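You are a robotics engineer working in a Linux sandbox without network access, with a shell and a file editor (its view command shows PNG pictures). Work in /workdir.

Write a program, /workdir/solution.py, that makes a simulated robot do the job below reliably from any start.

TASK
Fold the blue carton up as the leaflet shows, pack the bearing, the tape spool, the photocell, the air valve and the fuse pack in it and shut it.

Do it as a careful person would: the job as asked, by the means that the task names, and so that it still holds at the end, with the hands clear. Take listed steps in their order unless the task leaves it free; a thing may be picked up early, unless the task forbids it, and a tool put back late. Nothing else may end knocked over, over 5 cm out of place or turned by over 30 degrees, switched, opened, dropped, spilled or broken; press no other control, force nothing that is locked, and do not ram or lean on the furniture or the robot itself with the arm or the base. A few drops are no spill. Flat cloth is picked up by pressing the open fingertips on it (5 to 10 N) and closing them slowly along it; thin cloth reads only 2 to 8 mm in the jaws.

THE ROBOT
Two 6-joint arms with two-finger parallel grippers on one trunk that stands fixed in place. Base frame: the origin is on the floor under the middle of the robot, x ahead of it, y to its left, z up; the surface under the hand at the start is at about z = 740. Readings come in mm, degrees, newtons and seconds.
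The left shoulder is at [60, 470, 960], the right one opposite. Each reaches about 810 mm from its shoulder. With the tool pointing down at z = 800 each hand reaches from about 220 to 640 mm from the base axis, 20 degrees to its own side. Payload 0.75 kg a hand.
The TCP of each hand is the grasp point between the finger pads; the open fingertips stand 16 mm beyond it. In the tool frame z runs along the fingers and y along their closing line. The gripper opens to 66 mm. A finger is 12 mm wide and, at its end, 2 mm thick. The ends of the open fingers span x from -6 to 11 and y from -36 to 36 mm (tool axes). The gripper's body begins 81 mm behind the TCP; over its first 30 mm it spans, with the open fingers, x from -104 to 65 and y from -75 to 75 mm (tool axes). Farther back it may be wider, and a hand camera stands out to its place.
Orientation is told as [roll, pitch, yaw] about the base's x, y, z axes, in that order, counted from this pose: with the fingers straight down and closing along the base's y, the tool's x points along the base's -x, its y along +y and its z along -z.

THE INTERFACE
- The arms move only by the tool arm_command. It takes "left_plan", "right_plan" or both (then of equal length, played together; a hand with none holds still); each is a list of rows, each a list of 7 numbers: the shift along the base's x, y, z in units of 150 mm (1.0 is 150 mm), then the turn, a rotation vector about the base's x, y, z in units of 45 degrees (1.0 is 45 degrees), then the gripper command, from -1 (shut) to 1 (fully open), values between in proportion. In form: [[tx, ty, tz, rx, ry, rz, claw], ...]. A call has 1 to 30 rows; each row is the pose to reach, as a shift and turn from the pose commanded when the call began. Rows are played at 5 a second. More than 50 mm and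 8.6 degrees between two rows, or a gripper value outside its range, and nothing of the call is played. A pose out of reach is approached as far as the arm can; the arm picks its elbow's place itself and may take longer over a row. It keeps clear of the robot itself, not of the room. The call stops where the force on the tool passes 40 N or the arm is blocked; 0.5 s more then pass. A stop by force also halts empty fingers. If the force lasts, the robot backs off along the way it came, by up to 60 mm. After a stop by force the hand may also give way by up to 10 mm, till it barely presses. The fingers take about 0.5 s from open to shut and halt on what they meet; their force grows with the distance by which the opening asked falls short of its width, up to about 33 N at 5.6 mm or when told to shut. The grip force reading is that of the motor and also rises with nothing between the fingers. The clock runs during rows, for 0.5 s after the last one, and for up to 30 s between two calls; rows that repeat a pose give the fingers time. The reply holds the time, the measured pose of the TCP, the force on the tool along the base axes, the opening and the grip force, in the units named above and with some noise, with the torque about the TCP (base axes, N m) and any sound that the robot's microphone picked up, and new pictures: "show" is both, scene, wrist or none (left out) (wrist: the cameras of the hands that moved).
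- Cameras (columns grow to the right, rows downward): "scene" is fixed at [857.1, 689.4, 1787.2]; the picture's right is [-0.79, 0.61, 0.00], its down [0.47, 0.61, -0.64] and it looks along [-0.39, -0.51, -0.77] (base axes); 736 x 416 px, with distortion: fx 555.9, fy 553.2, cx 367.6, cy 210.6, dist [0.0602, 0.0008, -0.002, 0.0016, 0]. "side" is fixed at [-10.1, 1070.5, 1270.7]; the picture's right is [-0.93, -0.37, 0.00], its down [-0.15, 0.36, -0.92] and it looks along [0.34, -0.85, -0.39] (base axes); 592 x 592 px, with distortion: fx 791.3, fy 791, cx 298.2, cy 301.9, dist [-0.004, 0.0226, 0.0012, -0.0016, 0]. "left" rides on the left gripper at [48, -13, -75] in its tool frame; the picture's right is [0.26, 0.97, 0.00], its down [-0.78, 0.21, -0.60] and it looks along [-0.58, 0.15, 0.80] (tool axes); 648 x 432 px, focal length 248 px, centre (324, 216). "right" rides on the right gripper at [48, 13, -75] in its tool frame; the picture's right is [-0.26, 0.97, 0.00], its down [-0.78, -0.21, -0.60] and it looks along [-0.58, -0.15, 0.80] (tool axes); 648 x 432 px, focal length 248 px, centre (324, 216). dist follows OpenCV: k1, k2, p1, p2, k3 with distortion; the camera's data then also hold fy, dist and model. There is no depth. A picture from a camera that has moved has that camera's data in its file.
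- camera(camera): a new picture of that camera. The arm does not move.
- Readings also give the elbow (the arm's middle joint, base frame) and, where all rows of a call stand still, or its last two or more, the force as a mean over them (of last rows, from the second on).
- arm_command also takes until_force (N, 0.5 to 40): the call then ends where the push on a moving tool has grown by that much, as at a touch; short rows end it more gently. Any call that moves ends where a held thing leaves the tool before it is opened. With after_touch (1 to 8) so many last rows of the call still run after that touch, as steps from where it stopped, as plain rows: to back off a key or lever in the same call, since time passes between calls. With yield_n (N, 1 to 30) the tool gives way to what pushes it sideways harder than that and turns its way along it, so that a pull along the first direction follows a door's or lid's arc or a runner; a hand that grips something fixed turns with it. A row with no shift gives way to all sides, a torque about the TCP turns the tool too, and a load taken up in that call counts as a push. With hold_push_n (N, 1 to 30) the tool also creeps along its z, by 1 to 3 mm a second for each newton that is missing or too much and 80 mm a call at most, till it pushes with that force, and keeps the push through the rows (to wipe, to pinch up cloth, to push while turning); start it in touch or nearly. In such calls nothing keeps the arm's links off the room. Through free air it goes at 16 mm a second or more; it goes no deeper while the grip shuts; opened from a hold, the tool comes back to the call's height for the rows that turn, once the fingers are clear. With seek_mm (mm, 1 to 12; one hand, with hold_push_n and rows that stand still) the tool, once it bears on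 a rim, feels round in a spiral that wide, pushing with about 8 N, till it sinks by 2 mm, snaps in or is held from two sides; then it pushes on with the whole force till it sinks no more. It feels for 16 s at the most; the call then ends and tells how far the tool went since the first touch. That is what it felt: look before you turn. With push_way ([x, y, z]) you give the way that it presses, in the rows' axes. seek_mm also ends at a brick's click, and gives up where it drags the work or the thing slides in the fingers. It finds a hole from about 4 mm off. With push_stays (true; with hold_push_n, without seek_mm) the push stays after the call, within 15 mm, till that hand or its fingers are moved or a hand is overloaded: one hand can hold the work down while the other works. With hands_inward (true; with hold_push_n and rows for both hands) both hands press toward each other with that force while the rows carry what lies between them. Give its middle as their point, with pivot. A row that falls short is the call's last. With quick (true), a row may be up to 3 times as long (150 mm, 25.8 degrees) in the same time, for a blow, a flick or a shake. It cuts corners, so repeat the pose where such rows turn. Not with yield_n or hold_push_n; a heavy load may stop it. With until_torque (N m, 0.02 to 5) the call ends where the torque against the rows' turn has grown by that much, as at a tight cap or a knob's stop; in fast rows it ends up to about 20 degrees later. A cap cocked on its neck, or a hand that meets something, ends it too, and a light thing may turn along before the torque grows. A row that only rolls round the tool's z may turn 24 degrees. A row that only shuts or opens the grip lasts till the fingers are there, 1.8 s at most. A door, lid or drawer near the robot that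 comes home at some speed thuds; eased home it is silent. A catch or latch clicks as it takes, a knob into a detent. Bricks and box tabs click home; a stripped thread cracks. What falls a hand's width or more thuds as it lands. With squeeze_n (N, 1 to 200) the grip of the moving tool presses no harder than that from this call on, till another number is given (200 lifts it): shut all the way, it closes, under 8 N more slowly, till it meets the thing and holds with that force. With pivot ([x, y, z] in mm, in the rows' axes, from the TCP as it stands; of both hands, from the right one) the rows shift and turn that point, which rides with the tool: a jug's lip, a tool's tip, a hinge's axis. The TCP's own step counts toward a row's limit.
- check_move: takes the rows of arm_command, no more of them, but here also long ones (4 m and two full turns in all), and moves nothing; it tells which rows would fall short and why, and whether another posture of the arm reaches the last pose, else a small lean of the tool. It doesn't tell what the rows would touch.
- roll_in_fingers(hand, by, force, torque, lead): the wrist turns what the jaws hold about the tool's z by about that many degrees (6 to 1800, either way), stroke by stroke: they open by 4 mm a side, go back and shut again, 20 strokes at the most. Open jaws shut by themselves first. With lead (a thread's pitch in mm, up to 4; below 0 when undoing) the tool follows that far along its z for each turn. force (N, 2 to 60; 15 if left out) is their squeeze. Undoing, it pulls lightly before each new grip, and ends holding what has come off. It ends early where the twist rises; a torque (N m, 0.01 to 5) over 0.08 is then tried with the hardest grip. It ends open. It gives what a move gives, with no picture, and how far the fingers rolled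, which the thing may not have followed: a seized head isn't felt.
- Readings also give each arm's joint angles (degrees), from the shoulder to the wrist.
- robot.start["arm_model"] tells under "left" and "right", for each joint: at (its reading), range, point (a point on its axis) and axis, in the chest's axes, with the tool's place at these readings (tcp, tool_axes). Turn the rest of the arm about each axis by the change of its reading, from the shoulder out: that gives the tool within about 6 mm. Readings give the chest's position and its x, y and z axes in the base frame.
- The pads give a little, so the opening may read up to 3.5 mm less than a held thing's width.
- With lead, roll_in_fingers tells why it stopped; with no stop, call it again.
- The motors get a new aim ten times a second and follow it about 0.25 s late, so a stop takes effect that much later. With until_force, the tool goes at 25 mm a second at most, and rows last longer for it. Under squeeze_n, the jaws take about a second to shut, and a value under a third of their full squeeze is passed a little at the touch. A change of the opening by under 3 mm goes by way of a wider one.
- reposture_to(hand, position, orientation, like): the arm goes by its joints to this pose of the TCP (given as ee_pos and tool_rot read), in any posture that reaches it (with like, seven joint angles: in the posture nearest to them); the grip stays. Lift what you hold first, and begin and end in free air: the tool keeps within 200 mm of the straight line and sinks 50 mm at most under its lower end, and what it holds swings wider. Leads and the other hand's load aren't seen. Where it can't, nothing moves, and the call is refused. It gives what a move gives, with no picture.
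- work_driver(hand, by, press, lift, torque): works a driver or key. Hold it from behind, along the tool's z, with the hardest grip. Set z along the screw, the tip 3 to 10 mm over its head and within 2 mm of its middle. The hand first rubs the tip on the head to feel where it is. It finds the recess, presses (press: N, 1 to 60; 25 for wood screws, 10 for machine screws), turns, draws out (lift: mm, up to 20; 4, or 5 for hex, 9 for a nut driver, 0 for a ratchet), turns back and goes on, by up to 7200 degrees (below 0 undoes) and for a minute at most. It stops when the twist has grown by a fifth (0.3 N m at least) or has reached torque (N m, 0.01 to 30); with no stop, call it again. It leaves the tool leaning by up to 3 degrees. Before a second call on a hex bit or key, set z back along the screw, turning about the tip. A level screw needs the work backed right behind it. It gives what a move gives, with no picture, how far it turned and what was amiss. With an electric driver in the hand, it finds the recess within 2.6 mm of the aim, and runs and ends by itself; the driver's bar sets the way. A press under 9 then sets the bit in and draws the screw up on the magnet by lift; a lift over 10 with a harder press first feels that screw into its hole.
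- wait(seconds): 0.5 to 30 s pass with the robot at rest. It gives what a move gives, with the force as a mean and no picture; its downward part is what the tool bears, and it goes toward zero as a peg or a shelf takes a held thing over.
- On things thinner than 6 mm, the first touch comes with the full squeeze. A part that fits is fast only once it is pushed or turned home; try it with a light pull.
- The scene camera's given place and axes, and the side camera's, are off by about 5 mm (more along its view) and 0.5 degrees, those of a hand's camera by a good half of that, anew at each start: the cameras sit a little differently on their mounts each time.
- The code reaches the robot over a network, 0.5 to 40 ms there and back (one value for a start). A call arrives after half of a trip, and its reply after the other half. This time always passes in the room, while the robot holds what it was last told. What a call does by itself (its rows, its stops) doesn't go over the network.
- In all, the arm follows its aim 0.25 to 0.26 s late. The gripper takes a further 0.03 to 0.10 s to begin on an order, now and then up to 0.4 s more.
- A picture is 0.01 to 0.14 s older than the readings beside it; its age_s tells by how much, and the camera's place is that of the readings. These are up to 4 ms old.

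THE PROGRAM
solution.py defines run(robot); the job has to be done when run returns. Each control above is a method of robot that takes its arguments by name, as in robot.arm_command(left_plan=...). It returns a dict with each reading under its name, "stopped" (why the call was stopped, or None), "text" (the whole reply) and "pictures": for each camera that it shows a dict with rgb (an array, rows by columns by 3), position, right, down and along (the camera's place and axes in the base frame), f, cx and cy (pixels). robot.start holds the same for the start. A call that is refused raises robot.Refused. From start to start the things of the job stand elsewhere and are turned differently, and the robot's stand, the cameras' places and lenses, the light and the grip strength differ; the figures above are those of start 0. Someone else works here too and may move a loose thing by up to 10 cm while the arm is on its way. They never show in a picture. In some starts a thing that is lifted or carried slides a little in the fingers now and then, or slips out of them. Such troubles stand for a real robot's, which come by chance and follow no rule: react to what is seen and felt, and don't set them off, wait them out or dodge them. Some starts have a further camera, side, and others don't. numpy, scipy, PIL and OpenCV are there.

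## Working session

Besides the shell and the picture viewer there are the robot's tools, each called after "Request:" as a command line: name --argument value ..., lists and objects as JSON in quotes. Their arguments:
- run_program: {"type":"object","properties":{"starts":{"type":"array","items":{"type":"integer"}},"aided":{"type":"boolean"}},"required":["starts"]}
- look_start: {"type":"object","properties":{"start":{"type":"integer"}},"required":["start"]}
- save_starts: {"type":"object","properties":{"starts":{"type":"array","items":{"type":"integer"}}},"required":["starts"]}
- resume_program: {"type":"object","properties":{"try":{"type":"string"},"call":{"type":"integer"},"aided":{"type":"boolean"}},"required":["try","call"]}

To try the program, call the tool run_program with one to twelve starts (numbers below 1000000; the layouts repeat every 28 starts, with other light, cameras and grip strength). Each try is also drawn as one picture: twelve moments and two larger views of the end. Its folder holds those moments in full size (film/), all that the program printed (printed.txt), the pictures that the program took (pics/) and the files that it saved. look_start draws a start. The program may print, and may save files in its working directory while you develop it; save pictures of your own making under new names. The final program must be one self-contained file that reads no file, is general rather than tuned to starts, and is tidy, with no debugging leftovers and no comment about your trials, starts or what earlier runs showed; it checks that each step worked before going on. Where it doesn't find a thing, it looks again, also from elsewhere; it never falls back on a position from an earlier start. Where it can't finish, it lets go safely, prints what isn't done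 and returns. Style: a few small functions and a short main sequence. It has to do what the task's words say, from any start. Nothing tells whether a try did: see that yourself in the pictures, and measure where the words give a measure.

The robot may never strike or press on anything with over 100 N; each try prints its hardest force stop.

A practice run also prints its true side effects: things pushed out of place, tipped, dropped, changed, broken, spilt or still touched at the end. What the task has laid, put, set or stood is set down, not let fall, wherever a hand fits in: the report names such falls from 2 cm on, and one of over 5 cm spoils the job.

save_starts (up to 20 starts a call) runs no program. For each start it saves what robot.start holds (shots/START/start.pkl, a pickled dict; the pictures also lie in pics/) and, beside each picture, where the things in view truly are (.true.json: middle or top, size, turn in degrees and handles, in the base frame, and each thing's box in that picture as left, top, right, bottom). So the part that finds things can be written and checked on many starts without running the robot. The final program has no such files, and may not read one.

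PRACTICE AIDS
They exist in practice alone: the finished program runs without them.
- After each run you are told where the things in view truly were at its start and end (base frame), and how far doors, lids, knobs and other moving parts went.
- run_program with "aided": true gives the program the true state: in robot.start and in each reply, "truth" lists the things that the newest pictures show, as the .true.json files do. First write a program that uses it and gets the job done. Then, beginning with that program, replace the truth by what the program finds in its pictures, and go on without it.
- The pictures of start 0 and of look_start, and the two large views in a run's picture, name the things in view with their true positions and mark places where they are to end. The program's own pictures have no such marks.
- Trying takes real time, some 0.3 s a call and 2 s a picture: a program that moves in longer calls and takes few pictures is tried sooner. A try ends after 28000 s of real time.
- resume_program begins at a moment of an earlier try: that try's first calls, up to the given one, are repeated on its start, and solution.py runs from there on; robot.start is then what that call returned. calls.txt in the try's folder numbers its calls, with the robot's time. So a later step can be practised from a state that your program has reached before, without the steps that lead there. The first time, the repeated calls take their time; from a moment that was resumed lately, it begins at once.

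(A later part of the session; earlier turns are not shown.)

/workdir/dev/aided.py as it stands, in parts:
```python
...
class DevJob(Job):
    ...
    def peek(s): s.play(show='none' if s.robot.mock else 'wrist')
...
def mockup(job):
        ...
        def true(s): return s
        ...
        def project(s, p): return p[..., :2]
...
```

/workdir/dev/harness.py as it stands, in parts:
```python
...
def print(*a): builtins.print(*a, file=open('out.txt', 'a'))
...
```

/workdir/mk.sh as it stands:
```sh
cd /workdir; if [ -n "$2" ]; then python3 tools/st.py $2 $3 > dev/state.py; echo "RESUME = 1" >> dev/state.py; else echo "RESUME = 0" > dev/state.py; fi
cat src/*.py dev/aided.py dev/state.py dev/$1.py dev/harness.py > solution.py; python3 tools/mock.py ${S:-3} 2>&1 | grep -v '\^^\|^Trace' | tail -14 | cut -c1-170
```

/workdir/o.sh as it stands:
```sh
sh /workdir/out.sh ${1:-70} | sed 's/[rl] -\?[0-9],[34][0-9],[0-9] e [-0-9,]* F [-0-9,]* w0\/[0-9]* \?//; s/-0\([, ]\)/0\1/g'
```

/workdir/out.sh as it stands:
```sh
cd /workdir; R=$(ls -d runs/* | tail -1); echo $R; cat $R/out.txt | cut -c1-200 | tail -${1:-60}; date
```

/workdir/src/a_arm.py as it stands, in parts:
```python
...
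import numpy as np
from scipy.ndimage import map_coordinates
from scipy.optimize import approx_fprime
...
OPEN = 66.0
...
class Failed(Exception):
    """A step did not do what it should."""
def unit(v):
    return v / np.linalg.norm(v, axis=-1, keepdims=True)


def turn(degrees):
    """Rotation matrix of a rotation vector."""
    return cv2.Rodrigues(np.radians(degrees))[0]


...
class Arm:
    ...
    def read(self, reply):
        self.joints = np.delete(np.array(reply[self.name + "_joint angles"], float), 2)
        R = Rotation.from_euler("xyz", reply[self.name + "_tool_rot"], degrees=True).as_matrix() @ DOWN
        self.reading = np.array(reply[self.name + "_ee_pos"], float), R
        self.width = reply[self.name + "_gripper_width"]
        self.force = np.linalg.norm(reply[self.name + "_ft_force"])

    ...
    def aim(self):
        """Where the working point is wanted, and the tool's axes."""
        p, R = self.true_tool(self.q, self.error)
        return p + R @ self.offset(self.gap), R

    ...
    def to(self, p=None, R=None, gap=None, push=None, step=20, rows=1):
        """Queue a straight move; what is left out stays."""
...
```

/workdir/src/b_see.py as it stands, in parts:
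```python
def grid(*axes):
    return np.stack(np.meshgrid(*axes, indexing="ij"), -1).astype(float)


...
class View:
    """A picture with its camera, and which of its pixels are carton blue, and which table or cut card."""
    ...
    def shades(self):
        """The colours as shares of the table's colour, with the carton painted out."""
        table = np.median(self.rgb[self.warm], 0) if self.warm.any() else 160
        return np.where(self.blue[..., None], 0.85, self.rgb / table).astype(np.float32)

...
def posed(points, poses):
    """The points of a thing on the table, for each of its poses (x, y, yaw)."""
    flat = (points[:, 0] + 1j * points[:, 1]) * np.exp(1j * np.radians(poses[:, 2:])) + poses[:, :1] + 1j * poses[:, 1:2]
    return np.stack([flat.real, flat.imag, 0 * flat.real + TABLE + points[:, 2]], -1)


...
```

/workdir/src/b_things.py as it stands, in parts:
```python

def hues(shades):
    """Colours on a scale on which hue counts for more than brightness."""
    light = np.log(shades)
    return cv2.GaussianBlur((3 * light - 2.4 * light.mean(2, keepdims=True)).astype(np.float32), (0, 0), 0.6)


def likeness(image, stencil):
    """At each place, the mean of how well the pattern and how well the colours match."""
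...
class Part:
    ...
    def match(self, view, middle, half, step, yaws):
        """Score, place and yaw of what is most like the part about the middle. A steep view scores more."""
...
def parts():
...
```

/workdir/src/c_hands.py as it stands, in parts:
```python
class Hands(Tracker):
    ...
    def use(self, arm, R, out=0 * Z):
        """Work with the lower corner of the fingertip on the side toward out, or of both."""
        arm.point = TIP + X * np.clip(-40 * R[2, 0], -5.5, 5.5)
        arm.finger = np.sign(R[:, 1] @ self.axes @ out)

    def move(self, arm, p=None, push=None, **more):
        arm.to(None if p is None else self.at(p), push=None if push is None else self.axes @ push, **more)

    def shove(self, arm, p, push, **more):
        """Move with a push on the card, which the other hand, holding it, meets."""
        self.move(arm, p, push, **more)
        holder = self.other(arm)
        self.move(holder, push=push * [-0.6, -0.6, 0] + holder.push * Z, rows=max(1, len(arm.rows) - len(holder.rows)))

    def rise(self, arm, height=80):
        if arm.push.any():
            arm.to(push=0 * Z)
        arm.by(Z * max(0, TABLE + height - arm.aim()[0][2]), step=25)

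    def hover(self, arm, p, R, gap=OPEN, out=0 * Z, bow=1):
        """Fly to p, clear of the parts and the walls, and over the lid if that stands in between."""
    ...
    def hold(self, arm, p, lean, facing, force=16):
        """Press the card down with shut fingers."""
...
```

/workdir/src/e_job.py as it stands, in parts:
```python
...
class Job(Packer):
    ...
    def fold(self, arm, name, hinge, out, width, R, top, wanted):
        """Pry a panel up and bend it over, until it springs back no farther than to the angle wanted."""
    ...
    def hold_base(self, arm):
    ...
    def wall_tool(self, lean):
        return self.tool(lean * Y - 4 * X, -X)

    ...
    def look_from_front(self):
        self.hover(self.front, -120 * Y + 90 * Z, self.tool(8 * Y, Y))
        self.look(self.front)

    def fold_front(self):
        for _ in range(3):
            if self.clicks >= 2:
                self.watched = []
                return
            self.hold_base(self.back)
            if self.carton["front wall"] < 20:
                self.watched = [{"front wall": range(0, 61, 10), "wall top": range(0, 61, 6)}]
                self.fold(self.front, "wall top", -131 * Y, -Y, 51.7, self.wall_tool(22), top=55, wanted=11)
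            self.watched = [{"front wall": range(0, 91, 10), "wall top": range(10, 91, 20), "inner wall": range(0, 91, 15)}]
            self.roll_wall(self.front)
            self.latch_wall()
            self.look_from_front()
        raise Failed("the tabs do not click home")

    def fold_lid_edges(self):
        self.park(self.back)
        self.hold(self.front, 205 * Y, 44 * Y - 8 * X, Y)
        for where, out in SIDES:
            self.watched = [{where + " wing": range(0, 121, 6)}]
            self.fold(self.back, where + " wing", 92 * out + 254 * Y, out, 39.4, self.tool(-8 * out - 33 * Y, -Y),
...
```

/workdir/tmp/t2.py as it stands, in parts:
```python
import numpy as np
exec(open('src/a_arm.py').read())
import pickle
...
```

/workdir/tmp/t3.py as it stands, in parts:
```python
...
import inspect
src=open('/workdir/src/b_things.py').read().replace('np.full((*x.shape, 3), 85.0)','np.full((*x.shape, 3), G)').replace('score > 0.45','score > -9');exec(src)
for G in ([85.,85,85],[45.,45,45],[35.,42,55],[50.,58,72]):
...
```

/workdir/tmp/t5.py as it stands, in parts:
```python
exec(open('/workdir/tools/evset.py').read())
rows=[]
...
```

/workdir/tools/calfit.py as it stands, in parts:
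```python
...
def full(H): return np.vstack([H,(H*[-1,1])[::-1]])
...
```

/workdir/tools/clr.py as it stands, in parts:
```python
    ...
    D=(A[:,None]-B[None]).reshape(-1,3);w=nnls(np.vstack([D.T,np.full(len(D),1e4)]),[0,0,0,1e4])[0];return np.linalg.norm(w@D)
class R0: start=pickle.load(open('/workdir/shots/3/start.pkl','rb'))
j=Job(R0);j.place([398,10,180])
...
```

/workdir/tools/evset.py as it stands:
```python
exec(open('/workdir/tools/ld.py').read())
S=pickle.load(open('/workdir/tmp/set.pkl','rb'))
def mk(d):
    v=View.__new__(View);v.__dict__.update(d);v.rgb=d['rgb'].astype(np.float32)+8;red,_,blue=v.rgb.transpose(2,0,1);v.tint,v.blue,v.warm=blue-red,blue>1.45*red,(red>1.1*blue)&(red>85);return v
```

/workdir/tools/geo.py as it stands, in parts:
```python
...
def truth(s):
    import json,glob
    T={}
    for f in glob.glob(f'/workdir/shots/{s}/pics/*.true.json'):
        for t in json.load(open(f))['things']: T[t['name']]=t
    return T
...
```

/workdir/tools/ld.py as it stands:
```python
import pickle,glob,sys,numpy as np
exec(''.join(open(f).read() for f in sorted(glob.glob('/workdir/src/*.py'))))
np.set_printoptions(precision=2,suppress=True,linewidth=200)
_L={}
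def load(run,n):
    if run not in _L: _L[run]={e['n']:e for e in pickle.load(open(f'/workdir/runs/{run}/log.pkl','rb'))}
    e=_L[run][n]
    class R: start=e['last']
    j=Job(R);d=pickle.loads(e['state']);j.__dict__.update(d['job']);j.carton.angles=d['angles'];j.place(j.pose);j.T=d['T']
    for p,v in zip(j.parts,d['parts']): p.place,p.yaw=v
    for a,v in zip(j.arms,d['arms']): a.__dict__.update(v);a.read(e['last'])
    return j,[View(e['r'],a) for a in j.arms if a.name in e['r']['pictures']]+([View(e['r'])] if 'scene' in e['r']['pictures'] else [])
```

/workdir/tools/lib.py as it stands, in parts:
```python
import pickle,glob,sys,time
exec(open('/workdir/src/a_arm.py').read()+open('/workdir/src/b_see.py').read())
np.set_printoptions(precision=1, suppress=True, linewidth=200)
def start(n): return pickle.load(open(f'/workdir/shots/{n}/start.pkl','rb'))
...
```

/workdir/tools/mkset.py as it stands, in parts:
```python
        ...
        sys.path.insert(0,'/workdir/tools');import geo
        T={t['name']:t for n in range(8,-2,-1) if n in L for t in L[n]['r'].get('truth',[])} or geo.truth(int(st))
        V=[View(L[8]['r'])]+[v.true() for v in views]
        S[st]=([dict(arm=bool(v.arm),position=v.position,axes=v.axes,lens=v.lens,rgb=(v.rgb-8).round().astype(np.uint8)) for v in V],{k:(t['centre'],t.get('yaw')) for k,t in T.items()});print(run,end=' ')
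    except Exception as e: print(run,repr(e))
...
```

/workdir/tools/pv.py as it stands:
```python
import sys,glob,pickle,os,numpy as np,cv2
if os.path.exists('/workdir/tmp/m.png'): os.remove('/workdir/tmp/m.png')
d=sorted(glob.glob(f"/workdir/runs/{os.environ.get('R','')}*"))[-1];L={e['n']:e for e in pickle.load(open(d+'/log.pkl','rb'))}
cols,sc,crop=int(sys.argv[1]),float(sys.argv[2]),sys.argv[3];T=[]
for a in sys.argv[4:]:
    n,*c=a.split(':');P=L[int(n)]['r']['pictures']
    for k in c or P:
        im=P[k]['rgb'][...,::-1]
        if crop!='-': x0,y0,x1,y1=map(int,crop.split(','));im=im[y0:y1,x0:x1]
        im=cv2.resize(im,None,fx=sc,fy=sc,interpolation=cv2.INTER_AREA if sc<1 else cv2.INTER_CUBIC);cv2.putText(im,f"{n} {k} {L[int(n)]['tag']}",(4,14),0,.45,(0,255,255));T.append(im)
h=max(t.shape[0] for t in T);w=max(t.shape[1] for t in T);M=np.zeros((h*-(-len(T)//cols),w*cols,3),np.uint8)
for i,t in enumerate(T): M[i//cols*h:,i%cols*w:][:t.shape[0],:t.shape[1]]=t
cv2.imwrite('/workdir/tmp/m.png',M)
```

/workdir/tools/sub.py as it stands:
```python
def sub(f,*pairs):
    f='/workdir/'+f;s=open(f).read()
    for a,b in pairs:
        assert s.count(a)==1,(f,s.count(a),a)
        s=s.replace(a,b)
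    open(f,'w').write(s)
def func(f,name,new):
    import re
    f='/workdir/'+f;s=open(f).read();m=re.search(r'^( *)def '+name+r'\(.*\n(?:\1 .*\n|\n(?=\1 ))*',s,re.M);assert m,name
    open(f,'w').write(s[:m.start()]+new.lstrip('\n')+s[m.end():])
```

```bash
cd /workdir && cat > tools/fw.py <<'E'
import pickle,glob,sys,numpy as np
for a in sys.argv[1:]:
    run,lo,hi=(a.split(':')+[0,999])[:3] if ':' not in a else a.split(':');T={};print(run)
    for e in pickle.load(open(glob.glob(f'/workdir/runs/{run}*/log.pkl')[0],'rb')):
        for t in e['r'].get('truth',[]) or []: T[t['name'][12:]]=t.get('now')
        if e['r']['pictures'] and int(lo)<=e['n']<=int(hi):
            f,w,i=(T[k] for k in ('front wall','wall top','inner wall'));A=np.radians(np.cumsum([f,w,i]));Lg=np.array([48,6.7,49.4])
            print(e['n'],*(T.get(n) for n in ('front wall','wall top','inner wall','right side','left side','right front ear','left front ear')),'foot %.2f %.2f'%(-81.6-Lg@np.cos(A),1.5+Lg@np.sin(A)))
E
python3 tools/fw.py 074:99:106 073 065:90:99 066:85:92; R=074 python3 tools/pv.py 2 1 - 105:left 99:right
```

```text
074
99 90.5 60.1 119.4 91.9 89.7 90.0 90.0 foot -75.34 3.39
100 90.5 60.9 118.6 91.9 89.7 90.0 90.0 foot -75.30 3.31
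101 90.3 64.3 115.4 91.8 89.7 89.8 89.8 foot -75.30 2.97
102 90.0 68.7 111.3 91.8 89.7 89.6 89.6 foot -75.36 2.53
103 89.9 70.4 109.7 91.8 89.7 89.6 89.6 foot -75.38 2.36
104 89.8 69.7 108.5 91.8 89.7 89.6 89.6 foot -73.77 2.48
105 89.8 69.9 108.3 91.8 89.7 89.6 89.6 foot -73.76 2.45
106 90.0 69.8 110.3 91.8 89.7 89.6 89.6 foot -75.40 2.41
073
99 90.5 60.1 119.4 91.9 89.7 90.0 90.0 foot -75.34 3.39
100 89.3 71.6 101.9 91.8 89.7 89.6 89.6 foot -69.66 2.68
101 89.5 70.2 104.9 91.7 89.7 89.6 89.6 foot -71.09 2.64
102 89.7 70.0 105.3 91.7 89.7 89.6 89.6 foot -71.26 2.61
103 89.8 69.7 105.8 91.7 89.7 89.6 89.6 foot -71.44 2.61
104 89.7 70.4 105.1 91.7 89.7 89.6 89.6 foot -71.42 2.55
105 90.0 70.1 110.0 91.7 89.7 89.6 89.6 foot -75.39 2.38
065
90 88.3 84.9 74.6 91.6 90.5 89.6 89.5 foot -57.71 4.53
91 88.6 87.5 75.5 91.6 90.5 89.6 89.6 foot -60.50 3.07
92 90.4 68.5 111.5 91.6 90.5 89.9 89.9 foot -75.36 2.51
93 90.5 71.4 108.8 91.6 90.5 90.0 90.0 foot -75.42 2.18
94 90.4 70.0 110.1 91.5 90.5 89.8 89.8 foot -75.38 2.35
95 90.0 69.3 110.7 91.5 90.5 89.6 89.6 foot -75.33 2.47
96 90.0 69.2 110.8 91.5 90.5 89.6 89.6 foot -75.34 2.48
97 90.4 76.0 104.4 91.5 90.5 89.9 89.9 foot -75.44 1.68
98 89.7 76.2 104.1 91.5 90.5 89.6 89.6 foot -75.35 1.73
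99 89.6 75.6 103.2 91.5 90.7 89.6 89.6 foot -74.08 1.83
066
85 89.9 75.8 104.5 91.4 90.5 89.6 89.6 foot -75.36 1.76
86 89.6 76.4 102.5 91.4 90.0 89.6 89.6 foot -74.14 1.74
87 89.6 76.5 102.4 91.4 90.0 89.6 89.6 foot -74.14 1.73
92 89.4 89.4 89.7 91.3 90.0 89.6 89.6 foot -74.11 0.25
```

View /workdir/tmp/m.png

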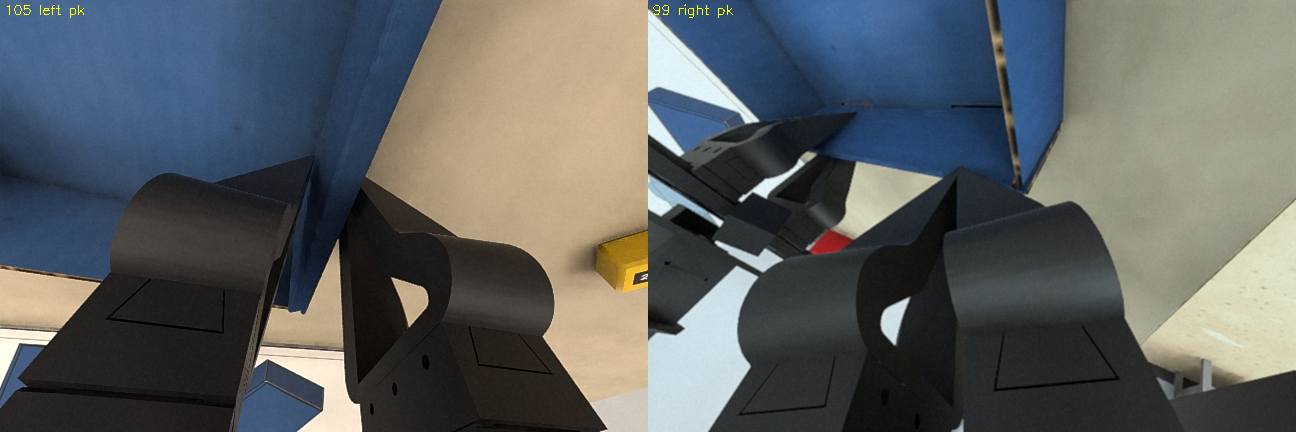

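```bash
cd /workdir && python3 - <<'E'
exec(open('tools/sub.py').read())
func('src/e_job.py','roll_wall','''
    def roll_wall(self, arm):
        """One fingertip raises the front wall and strokes it over the ears, while the other keeps it upright.

        It bears close to the wall's narrow top at first, as the crease that bends first takes all the bending."""
        self.hover(arm, -45 * X - 186 * Y + 9 * Z, self.wall_tool(30), 0, Y)
        for y, z, lean, gap, *push in ((-171, 11, 30, 0, 6, 2), (-150, 30, 36, 0, 5, 3), (-125, 48, 38, 0, 4, 3),
                                       (-102, 62, 38, 0, 4, 1), (-80, 67, 38, 10, 8, 0), (-72, 66, 38, 24, 14, -8),
                                       (-66, 60, 38, 30, 10, -14), (-63, 53, 36, 30, 4, -18), (-62, 44, 30, 29, 0, -18),
                                       (-56, 34, 16, 31, 0, -10), (-54, 25, 6, 32, -2, -6), (-58, 17, 0, 29, -3, -3)):
            self.shove(arm, [-45, y, z], np.r_[0, push], R=self.wall_tool(lean), gap=gap, step=12, rows=2)
            self.peek()  # dev
''')
func('src/e_job.py','latch_wall','''
    def latch_wall(self):
        """One hand pinches the foot of the doubled wall and eases off, while the other presses the tabs home."""
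        front, back = self.front, self.back
        self.shove(front, [-45, -73, 15], -6 * Y, gap=14, rows=3)
        self.use(front, front.aim()[1])
        self.shove(front, [-45, -78, 15], 0 * Y, gap=0, rows=5)
        self.peek()
        if front.width < 16:
            self.carton["front wall"], self.carton["wall top"], self.carton["inner wall"] = 90, 90, 90
            self.hold(back, np.array([68, -70, 48]), -32 * X - 14 * Y, -Y)
            for force in (22, 26, 30):
                if self.clicks < 2:
                    self.move(back, push=-force * Z, rows=3)
                    front.to(gap=0, rows=3)
                    front.to(gap=10, rows=12)
                    self.peek()
            self.rise(back)
            self.move(back, [85, 60, 90], step=40)
            self.peek()
        front.to(gap=OPEN, rows=3)
''')
E
cat > dev/i4.py <<'E'
def main(j):
    if j.robot.mock: mockup(j)
    j.roll_wall(j.front); j.latch_wall(); j.look_from_front()
E
S=2 sh mk.sh i4 070_start30 93;  
```

```text
ok 110 calls 28 s
```

Request:
resume_program --try "070_start30" --call 93 --aided true

```text
start 30: the program ran to its end; ended at 297 s after 10 calls; force stops 1, the hardest at 40 N; side effects: kit box is still touched; kit box inner is still touched; picture: runs/075_start30/film.png
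truly, at the start (base frame, mm): blue carton middle [472.0, -19.0, 741.0], turned 176.0 degrees; bearing middle [397.0, 380.0, 749.0], turned 101.0 degrees; blue carton inside top [472.0, -21.0, 743.0], turned 176.0 degrees; tape spool middle [360.0, 251.0, 749.0], turned -11.0 degrees; photocell middle [446.0, 300.0, 749.0], turned 140.0 degrees; air valve middle [291.0, -270.0, 750.0], turned 82.0 degrees; fuse pack middle [600.0, -373.0, 749.0], turned -105.0 degrees; blue carton right back ear middle [344.0, -115.0, 741.0], turned to 0.0 degrees (shut 90.0, open 0.0); blue carton right lid wing middle [347.0, -220.0, 741.0], turned to 0.0 degrees (shut 90.0, open 0.0); blue carton right side middle [351.0, -10.0, 741.0], turned to 0.0 degrees (shut 90.0, open 0.0); blue carton back wall middle [464.0, -124.0, 741.0], turned to -0.0 degrees (shut 90.0, open 0.0); blue carton right front ear middle [359.0, 97.0, 741.0], turned to -0.0 degrees (shut 90.0, open 0.0); blue carton lid middle [457.0, -225.0, 741.0], turned to 0.0 degrees (shut 90.0, open 0.0); blue carton inner wall middle [483.0, 141.0, 741.0], turned to 0.0 degrees (shut 90.0, open 0.0); blue carton wall top middle [481.0, 114.0, 741.0], turned to -0.0 degrees (shut 90.0, open 0.0); blue carton front wall middle [479.0, 87.0, 741.0], turned to -0.0 degrees (shut 90.0, open 0.0)
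truly, at the end (base frame, mm): blue carton middle [404.0, 11.0, 741.0], turned 179.0 degrees; bearing middle [397.0, 380.0, 749.0], turned 101.0 degrees; blue carton inside top [404.0, 9.0, 743.0], turned 179.0 degrees; tape spool middle [360.0, 251.0, 749.0], turned -11.0 degrees; photocell middle [446.0, 300.0, 749.0], turned 140.0 degrees; air valve middle [331.0, -398.0, 750.0], turned 81.0 degrees; fuse pack middle [600.0, -373.0, 749.0], turned -105.0 degrees; blue carton wall top middle [405.0, 89.0, 790.0], turned to 75.2 degrees (shut 90.0, open 0.0); blue carton inner wall middle [405.0, 63.0, 786.0], turned to 29.7 degrees (shut 90.0, open 0.0); blue carton left front ear middle [472.0, 87.0, 765.0], turned to 89.6 degrees (shut 90.0, open 0.0); blue carton front wall middle [406.0, 92.0, 766.0], turned to 89.1 degrees (shut 90.0, open 0.0); blue carton back wall middle [401.0, -95.0, 742.0], turned to 0.2 degrees (shut 90.0, open 0.0); blue carton right back ear middle [333.0, -66.0, 765.0], turned to 90.6 degrees (shut 90.0, open 0.0); blue carton left back ear middle [471.0, -70.0, 765.0], turned to 87.8 degrees (shut 90.0, open 0.0); blue carton left side middle [500.0, 8.0, 766.0], turned to 90.7 degrees (shut 90.0, open 0.0); blue carton right side middle [308.0, 13.0, 766.0], turned to 91.6 degrees (shut 90.0, open 0.0)
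truly, parts that move: blue carton right back ear turns from 90 (shut) to 0 (open) degrees: 0 at the start, 0 to 90.6 on the way, 90.6 at the end; blue carton right lid wing turns from 90 (shut) to 0 (open) degrees: 0 at the start, 0 to 0 on the way, 0 at the end; blue carton right side turns from 90 (shut) to 0 (open) degrees: 0 at the start, 0 to 92 on the way, 91.6 at the end; blue carton back wall turns from 90 (shut) to 0 (open) degrees: -0 at the start, -0 to 0.2 on the way, 0.2 at the end; blue carton right front ear turns from 90 (shut) to 0 (open) degrees: -0 at the start, -0 to 96 on the way, 96 at the end; blue carton lid turns from 90 (shut) to 0 (open) degrees: 0 at the start, 0 to 0 on the way, 0 at the end; blue carton inner wall turns from 90 (shut) to 0 (open) degrees: 0 at the start, 0 to 48.5 on the way, 29.7 at the end; blue carton wall top turns from 90 (shut) to 0 (open) degrees: -0 at the start, -0 to 81.9 on the way, 75.2 at the end
```

```bash
cd /workdir && sh o.sh 50 | cut -c1-150
```

```text
runs/075_start30
94 roll_wall l -50,-180,13 e -5,-9,2 F 7,-15,6 w0/19 [402, 12, 741, 180, 0] iw=16 wt=7
95 roll_wall l -54,-150,41 e -9,0,11 F -1,-5,0 w0/18 [404, 10, 741, 179, 0] iw=46 wt=22
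96 roll_wall l -50,-127,54 e -5,-2,6 F -1,-4,-4 w0/19 iw=48 wt=26 fw=21
97 roll_wall l -49,-102,68 e -4,0,6 F -1,-4,-3 w0/19 fw=44 ls=89
98 roll_wall l -41,-69,75 e 4,11,8 F 4,-5,5 w9/0 iw=41 wt=22 lfe=88 fw=76
99 roll_wall l -37,-55,76 e 8,17,10 F 0,-7,12 w24/0 iw=32 wt=19 lfe=90 fw=91
100 roll_wall l -37,-50,77 e 8,16,17 F 7,-11,28 w27/0 [404, 11, 741, 179, 0] wt=33 lfe=104
101 roll_wall l -37,-47,69 e 8,16,16 F 9,-6,31 w26/0 wt=81 lfe=90 fw=88 ls=91
102 roll_wall l -37,-45,66 e 8,17,22 F 14,-8,36 w26/0
103 roll_wall l -37,-39,70 e 8,17,36 F -4,5,3 w31/0 wt=75 iw=30
103    !! stopped in row 2 (left hand): the force on the tool passed its limit at 40 N (the readings are from after the stop); the commanded pose is n
Traceback (most recent call last):
  File "solution.py", line 1311, in run
    try: main(job)
         ~~~~^^^^^
  File "solution.py", line 1264, in main
    j.roll_wall(j.front); j.latch_wall(); j.look_from_front()
    ~~~~~~~~~~~^^^^^^^^^
  File "solution.py", line 1049, in roll_wall
    self.peek()  # dev
    ~~~~~~~~~^^
  File "solution.py", line 1219, in peek
    def peek(s): s.play(show='none' if s.robot.mock else 'wrist')
                 ~~~~~~^^^^^^^^^^^^^^^^^^^^^^^^^^^^^^^^^^^^^^^^^^
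  File "solution.py", line 262, in play
    raise Failed(why)
<run_path>.Failed: stopped in row 2 (left hand): the force on the tool passed its limit at 40 N (the readings are from after the stop); the commanded 

clock 297.3
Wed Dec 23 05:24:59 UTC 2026
```

```bash
cd /workdir && python3 - <<'E'
exec(open('tools/sub.py').read())
func('src/e_job.py','roll_wall','''
    def roll_wall(self, arm):
        """Raise the front wall and break its upper crease by pressing close to it, or the inner crease would take
        all the bending. Then one fingertip strokes the wall over the ears while the other keeps it upright."""
        raising = (-171, 11, 30, 0, 6, 2), (-157, 39, 32, 0, 5, 0), (-130, 60, 34, 0, 3, 1), (-100, 67, 32, 0, 3, 0)
        breaking = ((-80, 67, 28, 0, 3, -1), (-70, 63, 22, 0, 3, -4), (-67, 58, 15, 0, 2, -10), (-66, 50, 10, 0, 0, -11),
                    (-66, 50, 10, 0, 0, -11), (-60, 68, 15, 10, 1, 0))
        stroking = ((-52, 71, 36, 56, 2, -2), (-44, 55, 30, 50, 1, -5), (-44, 40, 20, 45, 0, -7),
                    (-50, 26, 8, 37, -2, -6), (-57, 17, 0, 30, -3, -3), (-73, 15, 0, 14, -6, 0))
        self.hover(arm, -45 * X - 186 * Y + 9 * Z, self.wall_tool(30), 0, Y)
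        for y, z, lean, gap, *push in raising + breaking + stroking:
            self.shove(arm, [-45, y, z], np.r_[0, push], R=self.wall_tool(lean), gap=gap, step=12, rows=2)
            self.peek()  # dev
''')
sub('src/e_job.py',("        self.shove(front, [-45, -73, 15], -6 * Y, gap=14, rows=3)\n",""))
E
S=2 sh mk.sh i4 070_start30 93;  
```

```text
ok 114 calls 31 s
```

Request:
resume_program --try "070_start30" --call 93 --aided true

```text
start 30: the program ran to its end; ended at 323 s after 23 calls; force stops 0; side effects: none; picture: runs/076_start30/film.png
truly, at the start (base frame, mm): blue carton middle [472.0, -19.0, 741.0], turned 176.0 degrees; bearing middle [397.0, 380.0, 749.0], turned 101.0 degrees; blue carton inside top [472.0, -21.0, 743.0], turned 176.0 degrees; tape spool middle [360.0, 251.0, 749.0], turned -11.0 degrees; photocell middle [446.0, 300.0, 749.0], turned 140.0 degrees; air valve middle [291.0, -270.0, 750.0], turned 82.0 degrees; fuse pack middle [600.0, -373.0, 749.0], turned -105.0 degrees; blue carton right back ear middle [344.0, -115.0, 741.0], turned to 0.0 degrees (shut 90.0, open 0.0); blue carton right lid wing middle [347.0, -220.0, 741.0], turned to 0.0 degrees (shut 90.0, open 0.0); blue carton right side middle [351.0, -10.0, 741.0], turned to 0.0 degrees (shut 90.0, open 0.0); blue carton back wall middle [464.0, -124.0, 741.0], turned to -0.0 degrees (shut 90.0, open 0.0); blue carton right front ear middle [359.0, 97.0, 741.0], turned to -0.0 degrees (shut 90.0, open 0.0); blue carton lid middle [457.0, -225.0, 741.0], turned to 0.0 degrees (shut 90.0, open 0.0); blue carton inner wall middle [483.0, 141.0, 741.0], turned to 0.0 degrees (shut 90.0, open 0.0); blue carton wall top middle [481.0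, 114.0, 741.0], turned to -0.0 degrees (shut 90.0, open 0.0); blue carton front wall middle [479.0, 87.0, 741.0], turned to -0.0 degrees (shut 90.0, open 0.0)
truly, at the end (base frame, mm): blue carton middle [404.0, 14.0, 742.0], turned 180.0 degrees; bearing middle [397.0, 380.0, 749.0], turned 101.0 degrees; blue carton inside top [404.0, 12.0, 743.0], turned 180.0 degrees; tape spool middle [360.0, 251.0, 749.0], turned -11.0 degrees; photocell middle [446.0, 300.0, 749.0], turned 140.0 degrees; air valve middle [331.0, -398.0, 750.0], turned 81.0 degrees; fuse pack middle [600.0, -373.0, 749.0], turned -105.0 degrees; blue carton wall top middle [405.0, 92.0, 789.0], turned to 90.6 degrees (shut 90.0, open 0.0); blue carton right back ear middle [335.0, -64.0, 765.0], turned to 90.6 degrees (shut 90.0, open 0.0); blue carton front wall middle [405.0, 95.0, 766.0], turned to 89.4 degrees (shut 90.0, open 0.0); blue carton inner wall middle [405.0, 88.0, 766.0], turned to 88.5 degrees (shut 90.0, open 0.0); blue carton right side middle [309.0, 14.0, 766.0], turned to 91.5 degrees (shut 90.0, open 0.0); blue carton right front ear middle [338.0, 92.0, 765.0], turned to 89.6 degrees (shut 90.0, open 0.0); blue carton left front ear middle [472.0, 92.0, 765.0], turned to 89.6 degrees (shut 90.0, open 0.0); blue carton back wall middle [404.0, -92.0, 742.0], turned to -0.1 degrees (shut 90.0, open 0.0); blue carton left side middle [501.0, 13.0, 766.0], turned to 90.2 degrees (shut 90.0, open 0.0)
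truly, parts that move: blue carton right back ear turns from 90 (shut) to 0 (open) degrees: 0 at the start, 0 to 90.6 on the way, 90.6 at the end; blue carton right lid wing turns from 90 (shut) to 0 (open) degrees: 0 at the start, 0 to 0 on the way, 0 at the end; blue carton right side turns from 90 (shut) to 0 (open) degrees: 0 at the start, 0 to 92 on the way, 91.5 at the end; blue carton back wall turns from 90 (shut) to 0 (open) degrees: -0 at the start, -0.1 to 0.2 on the way, -0.1 at the end; blue carton right front ear turns from 90 (shut) to 0 (open) degrees: -0 at the start, -0 to 89.6 on the way, 89.6 at the end; blue carton lid turns from 90 (shut) to 0 (open) degrees: 0 at the start, 0 to 0 on the way, 0 at the end; blue carton inner wall turns from 90 (shut) to 0 (open) degrees: 0 at the start, 0 to 109.8 on the way, 88.5 at the end; blue carton wall top turns from 90 (shut) to 0 (open) degrees: -0 at the start, -0 to 91.8 on the way, 90.6 at the end
```

```bash
cd /workdir && sh o.sh 50 | cut -c1-150
```

```text
runs/076_start30
94 roll_wall l -51,-180,13 e -6,-9,2 F 7,-15,7 w0/19 [402, 12, 741, 180, 0] iw=16 wt=7
95 roll_wall l -51,-159,43 e -6,-2,4 F -2,-4,-3 w0/18 [402, 11, 741, 180, 0] iw=34 wt=20 fw=6
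96 roll_wall l -49,-133,64 e -4,-3,4 F -1,-3,-4 w0/19 iw=40 wt=26 fw=21
97 roll_wall l -46,-100,70 e -1,0,3 F 7,-7,4 w0/19 iw=31 wt=21 lfe=87 fw=59 ls=89
98 roll_wall l -46,-76,72 e -1,4,5 F 5,-6,5 w0/19 lfe=89 fw=79
99 roll_wall l -45,-65,68 e 0,5,5 F 4,-6,7 w0/18 lfe=90 fw=90
100 roll_wall l -45,-61,60 e 0,6,2 F 1,-4,10 w0/19 iw=39 wt=44 fw=88
101 roll_wall l -45,-65,49 e 0,1,-1 F 5,-6,13 w0/19 lfe=89 wt=80 iw=37 fw=80
102 roll_wall l -45,-65,49 e 0,1,-1 F 5,-5,14 w0/19
103 roll_wall l -44,-59,68 e 1,1,0 F -8,7,-3 w10/0 [402, 12, 741, 180, 0] iw=24 wt=58 fw=74
104 roll_wall l -41,-49,69 e 4,3,-2 F -1,0,4 w56/0 iw=26 wt=65 fw=69
105 roll_wall l -41,-42,50 e 4,2,-5 F 5,-4,4 w51/0 iw=31 wt=77 fw=77
106 roll_wall l -43,-42,38 e 2,2,-2 F 8,-7,11 w45/1 iw=44 fw=82 ls=90
107 roll_wall l -43,-45,24 e 2,5,-2 F -8,8,0 w38/1 iw=72 fw=85 wt=68
107    !! stopped in row 2 (left hand): the held thing left the tool; the commanded pose is now the measured one
108 roll_wall l -42,-49,25 e 3,1,-1 F 1,3,4 w37/1 [402, 13, 741, 180, 0] iw=75
109 roll_wall l -42,-57,18 e 3,0,1 F 7,-5,3 w31/1 [402, 12, 741, 180, 0] iw=82 fw=88 wt=74
110 roll_wall l -40,-68,17 e 5,5,2 F -8,18,-2 w16/6 [401, 14, 741, -179, 0] iw=94 fw=89 wt=76
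111 latch_wall l -40,-78,17 e 5,0,2 F 11,-11,3 w8/20 [401, 13, 741, -180, 0] iw=110 wt=70
112 hold r 69,-68,90 e 1,2,-3 F 2,8,2 w0/19
113 hold r 69,-71,54 e 1,-1,2 F 1,-1,24 w0/19
114 latch_wall r 69,-70,52 e 1,0,0 F 0,-1,26 w0/19 l -46,-79,17 e -1,-1,2 F -1,2,2 w9/3 [404, 13, 742, 180, 0] rfe=90 iw=90 wt=91
114    !! heard: click, click
115 latch_wall r 85,61,87 e 0,1,-3 F -3,-6,-2 w0/18
116 look_from_front l -1,-121,94 e -1,-1,4 F 5,-6,1 w66/0 [404, 14, 742, 180, 0]
116 FIT l ok (238, 204) pose 401,13,180 err -3,-1,0 wob 0,0,-1 fw 63/89 wt 38/91
clock 323.3
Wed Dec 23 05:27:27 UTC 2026
```

```bash
cd /workdir && python3 - <<'E'
exec(open('tools/sub.py').read())
sub('src/e_job.py',("(-66, 50, 10, 0, 0, -11), (-60, 68, 15, 10, 1, 0))","(-66, 50, 10, 0, 0, -11), (-59, 65, 0, 5, 1, 0), (-57, 65, 0, 66, 1, -1))"),
("((-52, 71, 36, 56, 2, -2)","((-52, 68, 34, 64, 2, -2)"),("rows=2)\n            self.peek()  # dev\n\n    def latch_wall","rows=2)\n\n    def latch_wall"),("if self.clicks < 2:","if not self.clicks:"))
func('src/e_job.py','fold_front','''
    def fold_front(self):
        for _ in range(3):
            if self.clicks:
                break
            self.hold_base(self.back)
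            if self.carton["front wall"] < 20:
                self.watched = [{"front wall": range(0, 61, 10), "wall top": range(0, 61, 6)}]
                self.fold(self.front, "wall top", -131 * Y, -Y, 51.7, self.wall_tool(22), top=55, wanted=11)
            self.watched = [{"front wall": range(0, 91, 10), "wall top": range(10, 91, 20), "inner wall": range(0, 91, 15)}]
            self.roll_wall(self.front)
            self.latch_wall()
            if not self.clicks:
                self.look_from_front()
        if not self.clicks:
            raise Failed("the tabs do not click home")
        self.watched = []
        self.carton["front wall"] = self.carton["wall top"] = self.carton["inner wall"] = 90
        self.look_from_front()
''')
sub('src/e_job.py',("""            self.carton["front wall"], self.carton["wall top"], self.carton["inner wall"] = 90, 90, 90\n""",""))
sub('tools/mkset.py',("for k,t in T.items()})","for k,t in T.items() if 'centre' in t})"),("T={t['name']:t for n in range(8,-2,-1) if n in L for t in L[n]['r'].get('truth',[])} or geo.truth(int(st))","T={**geo.truth(int(st)%28),**{t['name']:t for n in range(8,-2,-1) if n in L for t in L[n]['r'].get('truth',[])}}"))
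E
python3 tools/mkset.py; grep FIND runs/069_start32/out.txt | head -8; R=069_start32 python3 tools/pv.py 2 1 - 8 3:left 4:left 5:left
```

```text
048_start0 048_start20 048_start23 048_start3 050_start8 069_start29 069_start30 069_start32 069_start33 8 FIND bearing True 0.45 362,-356 err -346,-633 yaw -0 z [740.0, 758.0] 0
8 FIND tape spool True 0.67 290,457 err -3,3 yaw 0 z [740.0, 758.0] 0
8 FIND photocell True 0.86 338,338 err -9,4 yaw 0 z [740.0, 759.0] 0
8 FIND air valve True 0.68 334,-351 err 5,5 yaw 3 z [740.0, 761.0] 0
8 FIND fuse pack True 0.77 431,-325 err 2,5 yaw 1 z [740.0, 759.0] 0
9 FIND bearing False 0.40
19 FIND bearing True 0.45 363,-355 err -345,-632 yaw -0 z [740.0, 758.0] 0
19 FIND tape spool True 0.67 290,457 err -3,3 yaw 0 z [740.0, 758.0] 0
```

View /workdir/tmp/m.png

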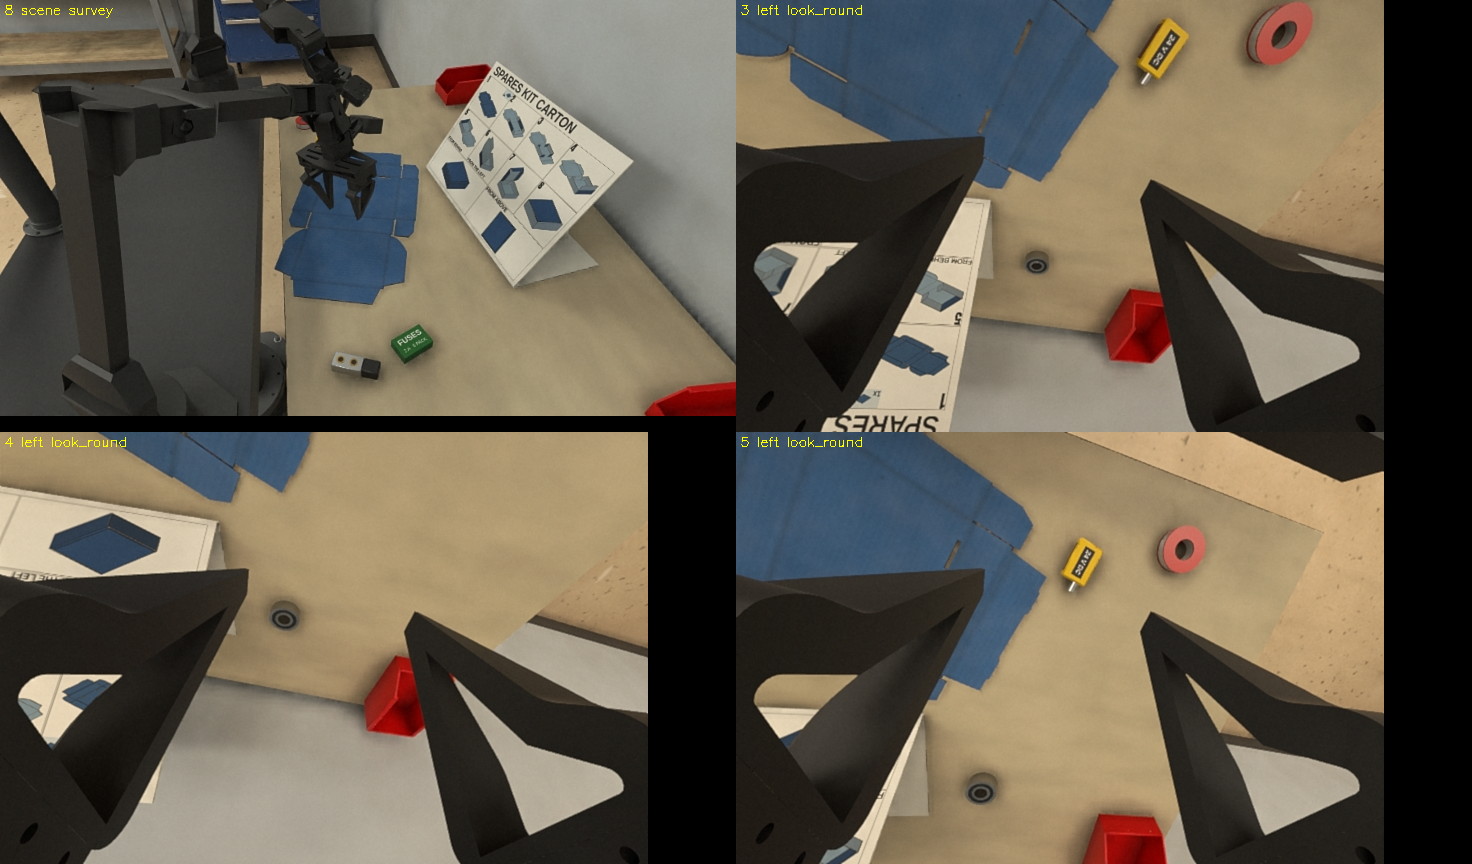

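```bash
cd /workdir && python3 - <<'E'
import json,glob,collections,numpy as np
C=collections.Counter();P=collections.defaultdict(dict)
for s in range(28):
    for f in glob.glob(f'shots/{s}/pics/*.true.json'):
        d=json.load(open(f));d=d if isinstance(d,list) else d.get('things',d)
        for t in d:
            if 'centre' in t and 'carton' not in t['name']: P[t['name']][s]=t['centre']
for k,v in P.items():
    a=np.array(list(v.values()));print(k,len(v),a.min(0),a.max(0),'r',np.sort(np.hypot(a[:,0]-60,abs(a[:,1])-470)).round()[-4:])
print(t)
E
```

```text
bearing 28 [273. 162. 749.] [708. 426. 749.] r [408. 474. 527. 676.]
tape spool 28 [293.  71. 749.] [703. 478. 749.] r [628. 659. 672. 698.]
photocell 28 [266. 113. 749.] [677. 509. 749.] r [585. 646. 658. 692.]
air valve 28 [ 288. -524.  750.] [ 655. -222.  750.] r [486. 493. 498. 642.]
fuse pack 28 [ 285. -483.  749.] [ 649. -168.  749.] r [570. 583. 585. 599.]
{'name': 'blue carton lid flap', 'centre': [459.0, -178.0, 741.0], 'handles': [[461.0, -190.0, 741.0]], 'moves': 'turns', 'axis': [-0.99, -0.15, 0.0], 'pivot': [456.0, -159.0, 741.0], 'now': 0.0, 'shut_open': [90.0, 0.0]}
```

Request:
save_starts --starts '[1000,1001,1002,1003,1004,1005,1006,1007,1008,1009,1010,1011,1012,1013,1014,1015,1016,1017,1018,1019]'

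```text
shots/1000: start.pkl, pics/000_scene.true.json, pics/000_right.true.json, pics/000_left.true.json, pics/000_side.true.json
shots/1001: start.pkl, pics/000_scene.true.json, pics/000_right.true.json, pics/000_left.true.json, pics/000_side.true.json
shots/1002: start.pkl, pics/000_scene.true.json, pics/000_right.true.json, pics/000_left.true.json, pics/000_side.true.json
shots/1003: start.pkl, pics/000_scene.true.json, pics/000_right.true.json, pics/000_left.true.json, pics/000_side.true.json
shots/1004: start.pkl, pics/000_scene.true.json, pics/000_right.true.json, pics/000_left.true.json, pics/000_side.true.json
shots/1005: start.pkl, pics/000_scene.true.json, pics/000_right.true.json, pics/000_left.true.json, pics/000_side.true.json
shots/1006: start.pkl, pics/000_scene.true.json, pics/000_right.true.json, pics/000_left.true.json, pics/000_side.true.json
shots/1007: start.pkl, pics/000_scene.true.json, pics/000_right.true.json, pics/000_left.true.json, pics/000_side.true.json
shots/1008: start.pkl, pics/000_scene.true.json, pics/000_right.true.json, pics/000_left.true.json, pics/000_side.true.json
shots/1009: start.pkl, pics/000_scene.true.json, pics/000_right.true.json, pics/000_left.true.json, pics/000_side.true.json
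shots/1010: start.pkl, pics/000_scene.true.json, pics/000_right.true.json, pics/000_left.true.json, pics/000_side.true.json
shots/1011: start.pkl, pics/000_scene.true.json, pics/000_right.true.json, pics/000_left.true.json, pics/000_side.true.json
shots/1012: start.pkl, pics/000_scene.true.json, pics/000_right.true.json, pics/000_left.true.json, pics/000_side.true.json
shots/1013: start.pkl, pics/000_scene.true.json, pics/000_right.true.json, pics/000_left.true.json, pics/000_side.true.json
shots/1014: start.pkl, pics/000_scene.true.json, pics/000_right.true.json, pics/000_left.true.json, pics/000_side.true.json
shots/1015: start.pkl, pics/000_scene.true.json, pics/000_right.true.json, pics/000_left.true.json, pics/000_side.true.json
shots/1016: start.pkl, pics/000_scene.true.json, pics/000_right.true.json, pics/000_left.true.json, pics/000_side.true.json
shots/1017: start.pkl, pics/000_scene.true.json, pics/000_right.true.json, pics/000_left.true.json, pics/000_side.true.json
shots/1018: start.pkl, pics/000_scene.true.json, pics/000_right.true.json, pics/000_left.true.json, pics/000_side.true.json
shots/1019: start.pkl, pics/000_scene.true.json, pics/000_right.true.json, pics/000_left.true.json, pics/000_side.true.json
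```

```bash
cd /workdir && cat > tools/crops.py <<'E'
exec(open('/workdir/tools/evset.py').read())
import json,os
C={p.name:[] for p in parts()}
def add(p,v,c,yaw,tag,half):
    px=v.project(np.array(c,float));h,w=v.rgb.shape[:2]
    if not(15<px[0]<w-15 and 15<px[1]<h-15): return
    yaw=int(yaw);s,pl,y=p.match(v,c,(half+p.length/2+9,)*2,1.5,[*range(yaw-8,yaw+9,4)])
    P=posed(np.insert(grid(np.arange(-54,54.1,1.5),np.arange(-54,54.1,1.5)).reshape(-1,2),2,p.height,1),np.array([[*pl[:2],y]]))[0].reshape(73,73,3)
    ray=unit(v.position-pl);C[p.name].append(dict(s=s/(0.6+0.4*ray[2]),im=cv2.remap(v.shades,v.project(P).astype(np.float32),None,cv2.INTER_LINEAR),tag=tag,steep=ray[2],ray=ray@turn(Z*y)))
for st,(V,T) in S.items():
    for i,d in enumerate(V):
        v=mk(d)
        for p in parts():
            if p.name in T and (i==0 or np.linalg.norm((v.position-T[p.name][0])[:2])<330): add(p,v,*T[p.name],f'{st}.{i}',18)
for st in sorted(os.listdir('/workdir/shots')):
    r=pickle.load(open(f'/workdir/shots/{st}/start.pkl','rb'));v=View(r);d=json.load(open(f'/workdir/shots/{st}/pics/000_scene.true.json'));T={t['name']:t for t in (d if isinstance(d,list) else d['things'])}
    for p in parts():
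        if p.name in T: add(p,v,T[p.name]['centre'],T[p.name]['yaw'],st+'s',18)
pickle.dump(C,open('/workdir/tmp/crops.pkl','wb'))
R=[]
for n in ('bearing','air valve'):
    L=sorted([c for c in C[n] if c['s']>.3],key=lambda c:-c['s']);L=L[::max(1,round(len(L)/64))][:64];T=[]
    for c in L:
        im=np.clip(c['im'][...,::-1]*150,0,255).astype(np.uint8).copy();cv2.putText(im,f"{c['s']*100:.0f} {c['tag']}",(0,9),0,.33,(0,0,255));T.append(im)
    T+=[0*T[0]]*(64-len(T));R+=[np.hstack(T[i:i+16]) for i in range(0,64,16)]
cv2.imwrite('/workdir/tmp/m.png',np.vstack(R))
for n in C: print(n,len(C[n]),np.percentile([c['s'] for c in C[n]],[10,30,50,70,90]))
E
python3 tools/crops.py
```

```text
bearing 74 [-0.11  0.5   0.68  0.76  0.85]
tape spool 84 [0.42 0.83 0.9  0.94 0.96]
photocell 79 [0.23 0.46 0.59 0.72 0.84]
air valve 77 [-0.5   0.29  0.51  0.6   0.7 ]
fuse pack 84 [0.32 0.65 0.71 0.76 0.8 ]
```

View /workdir/tmp/m.png

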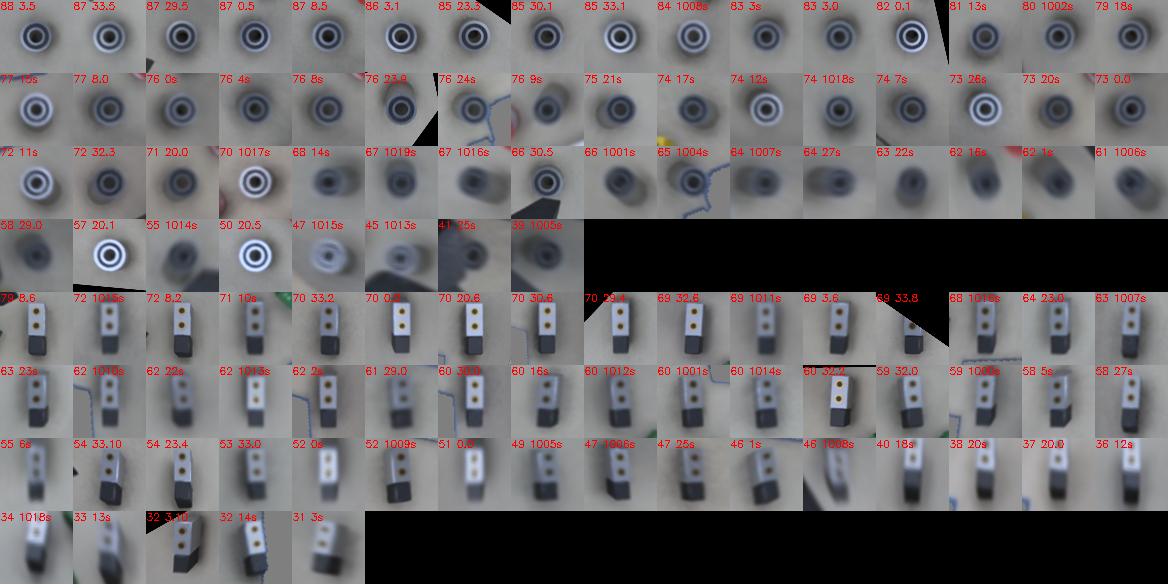

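```bash
cd /workdir && python3 - <<'E'
exec(open('tools/sub.py').read())
func('src/b_things.py','hues','''
def hues(shades):
    """Colours on a scale on which hue counts for more than brightness, and glare not at all."""
    light = np.log(shades)
    grey = light.mean(2, keepdims=True)
    return cv2.GaussianBlur((3 * (light - grey) + 0.6 * np.minimum(grey, 0)).astype(np.float32), (0, 0), 0.6)
''')
sub('src/b_see.py',("np.where(self.blue[..., None], 0.85","np.where(binary_dilation(binary_opening(self.blue, iterations=2), iterations=4)[..., None], 0.85"))
sub('src/a_arm.py',("import map_coordinates","import binary_dilation, binary_opening, map_coordinates, maximum_filter"))
E
cat > tmp/c3.py <<'E'
exec(open('/workdir/tools/ld.py').read())
C=pickle.load(open('/workdir/tmp/crops.pkl','rb'));R=[]
for p in parts():
    L=[c for c in C[p.name] if c['s']>.42 and c['steep']>.75];ims=np.log(np.maximum([c['im'] for c in L],.02));g=ims.mean(3,keepdims=True);m=np.exp(np.median(ims-np.maximum(g,0),0))
    x,y=np.moveaxis(grid(np.arange(-54,54.1,1.5),np.arange(-54,54.1,1.5)),2,0);lab=np.zeros(x.shape,int);st=np.full(m.shape,.85)
    for i,(mid,half,col) in enumerate(p.patches,1):
        k=np.hypot(x-mid,y)<half if np.isscalar(half) else (abs(x-mid)<half[0])&(abs(y)<half[1]);lab[k]=i;st[k]=np.array(col)/100
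    w=np.maximum(abs(x),abs(y))<p.length/2+9
    print(p.name,len(L),*[tuple(int(v) for v in (100*np.exp(np.median(np.log(m[(lab==i)&w]),0))).round()) for i in range(len(p.patches)+1)])
    R.append(np.vstack([m,st]))
cv2.imwrite('/workdir/tmp/m.png',cv2.resize(np.clip(np.hstack(R)[...,::-1]*190,0,255).astype(np.uint8),None,fx=3,fy=3,interpolation=cv2.INTER_NEAREST))
E
python3 tools/crops.py; python3 tmp/c3.py
```

```text
bearing 74 [-0.1   0.55  0.71  0.76  0.85]
tape spool 84 [0.42 0.83 0.9  0.94 0.96]
photocell 79 [0.23 0.47 0.59 0.72 0.84]
air valve 77 [-0.47  0.33  0.52  0.65  0.72]
fuse pack 84 [0.32 0.65 0.71 0.76 0.8 ]
bearing 35 (80, 80, 81) (70, 74, 85) (40, 44, 52) (61, 66, 77) (30, 31, 31)
tape spool 45 (87, 83, 83) (101, 37, 39) (48, 38, 39)
photocell 39 (91, 90, 89) (74, 75, 74) (109, 99, 39) (64, 64, 46)
air valve 39 (90, 90, 90) (85, 90, 104) (33, 35, 42) (73, 71, 72) (51, 48, 41) (74, 73, 73) (52, 48, 42)
fuse pack 48 (79, 80, 79) (39, 71, 52)
```

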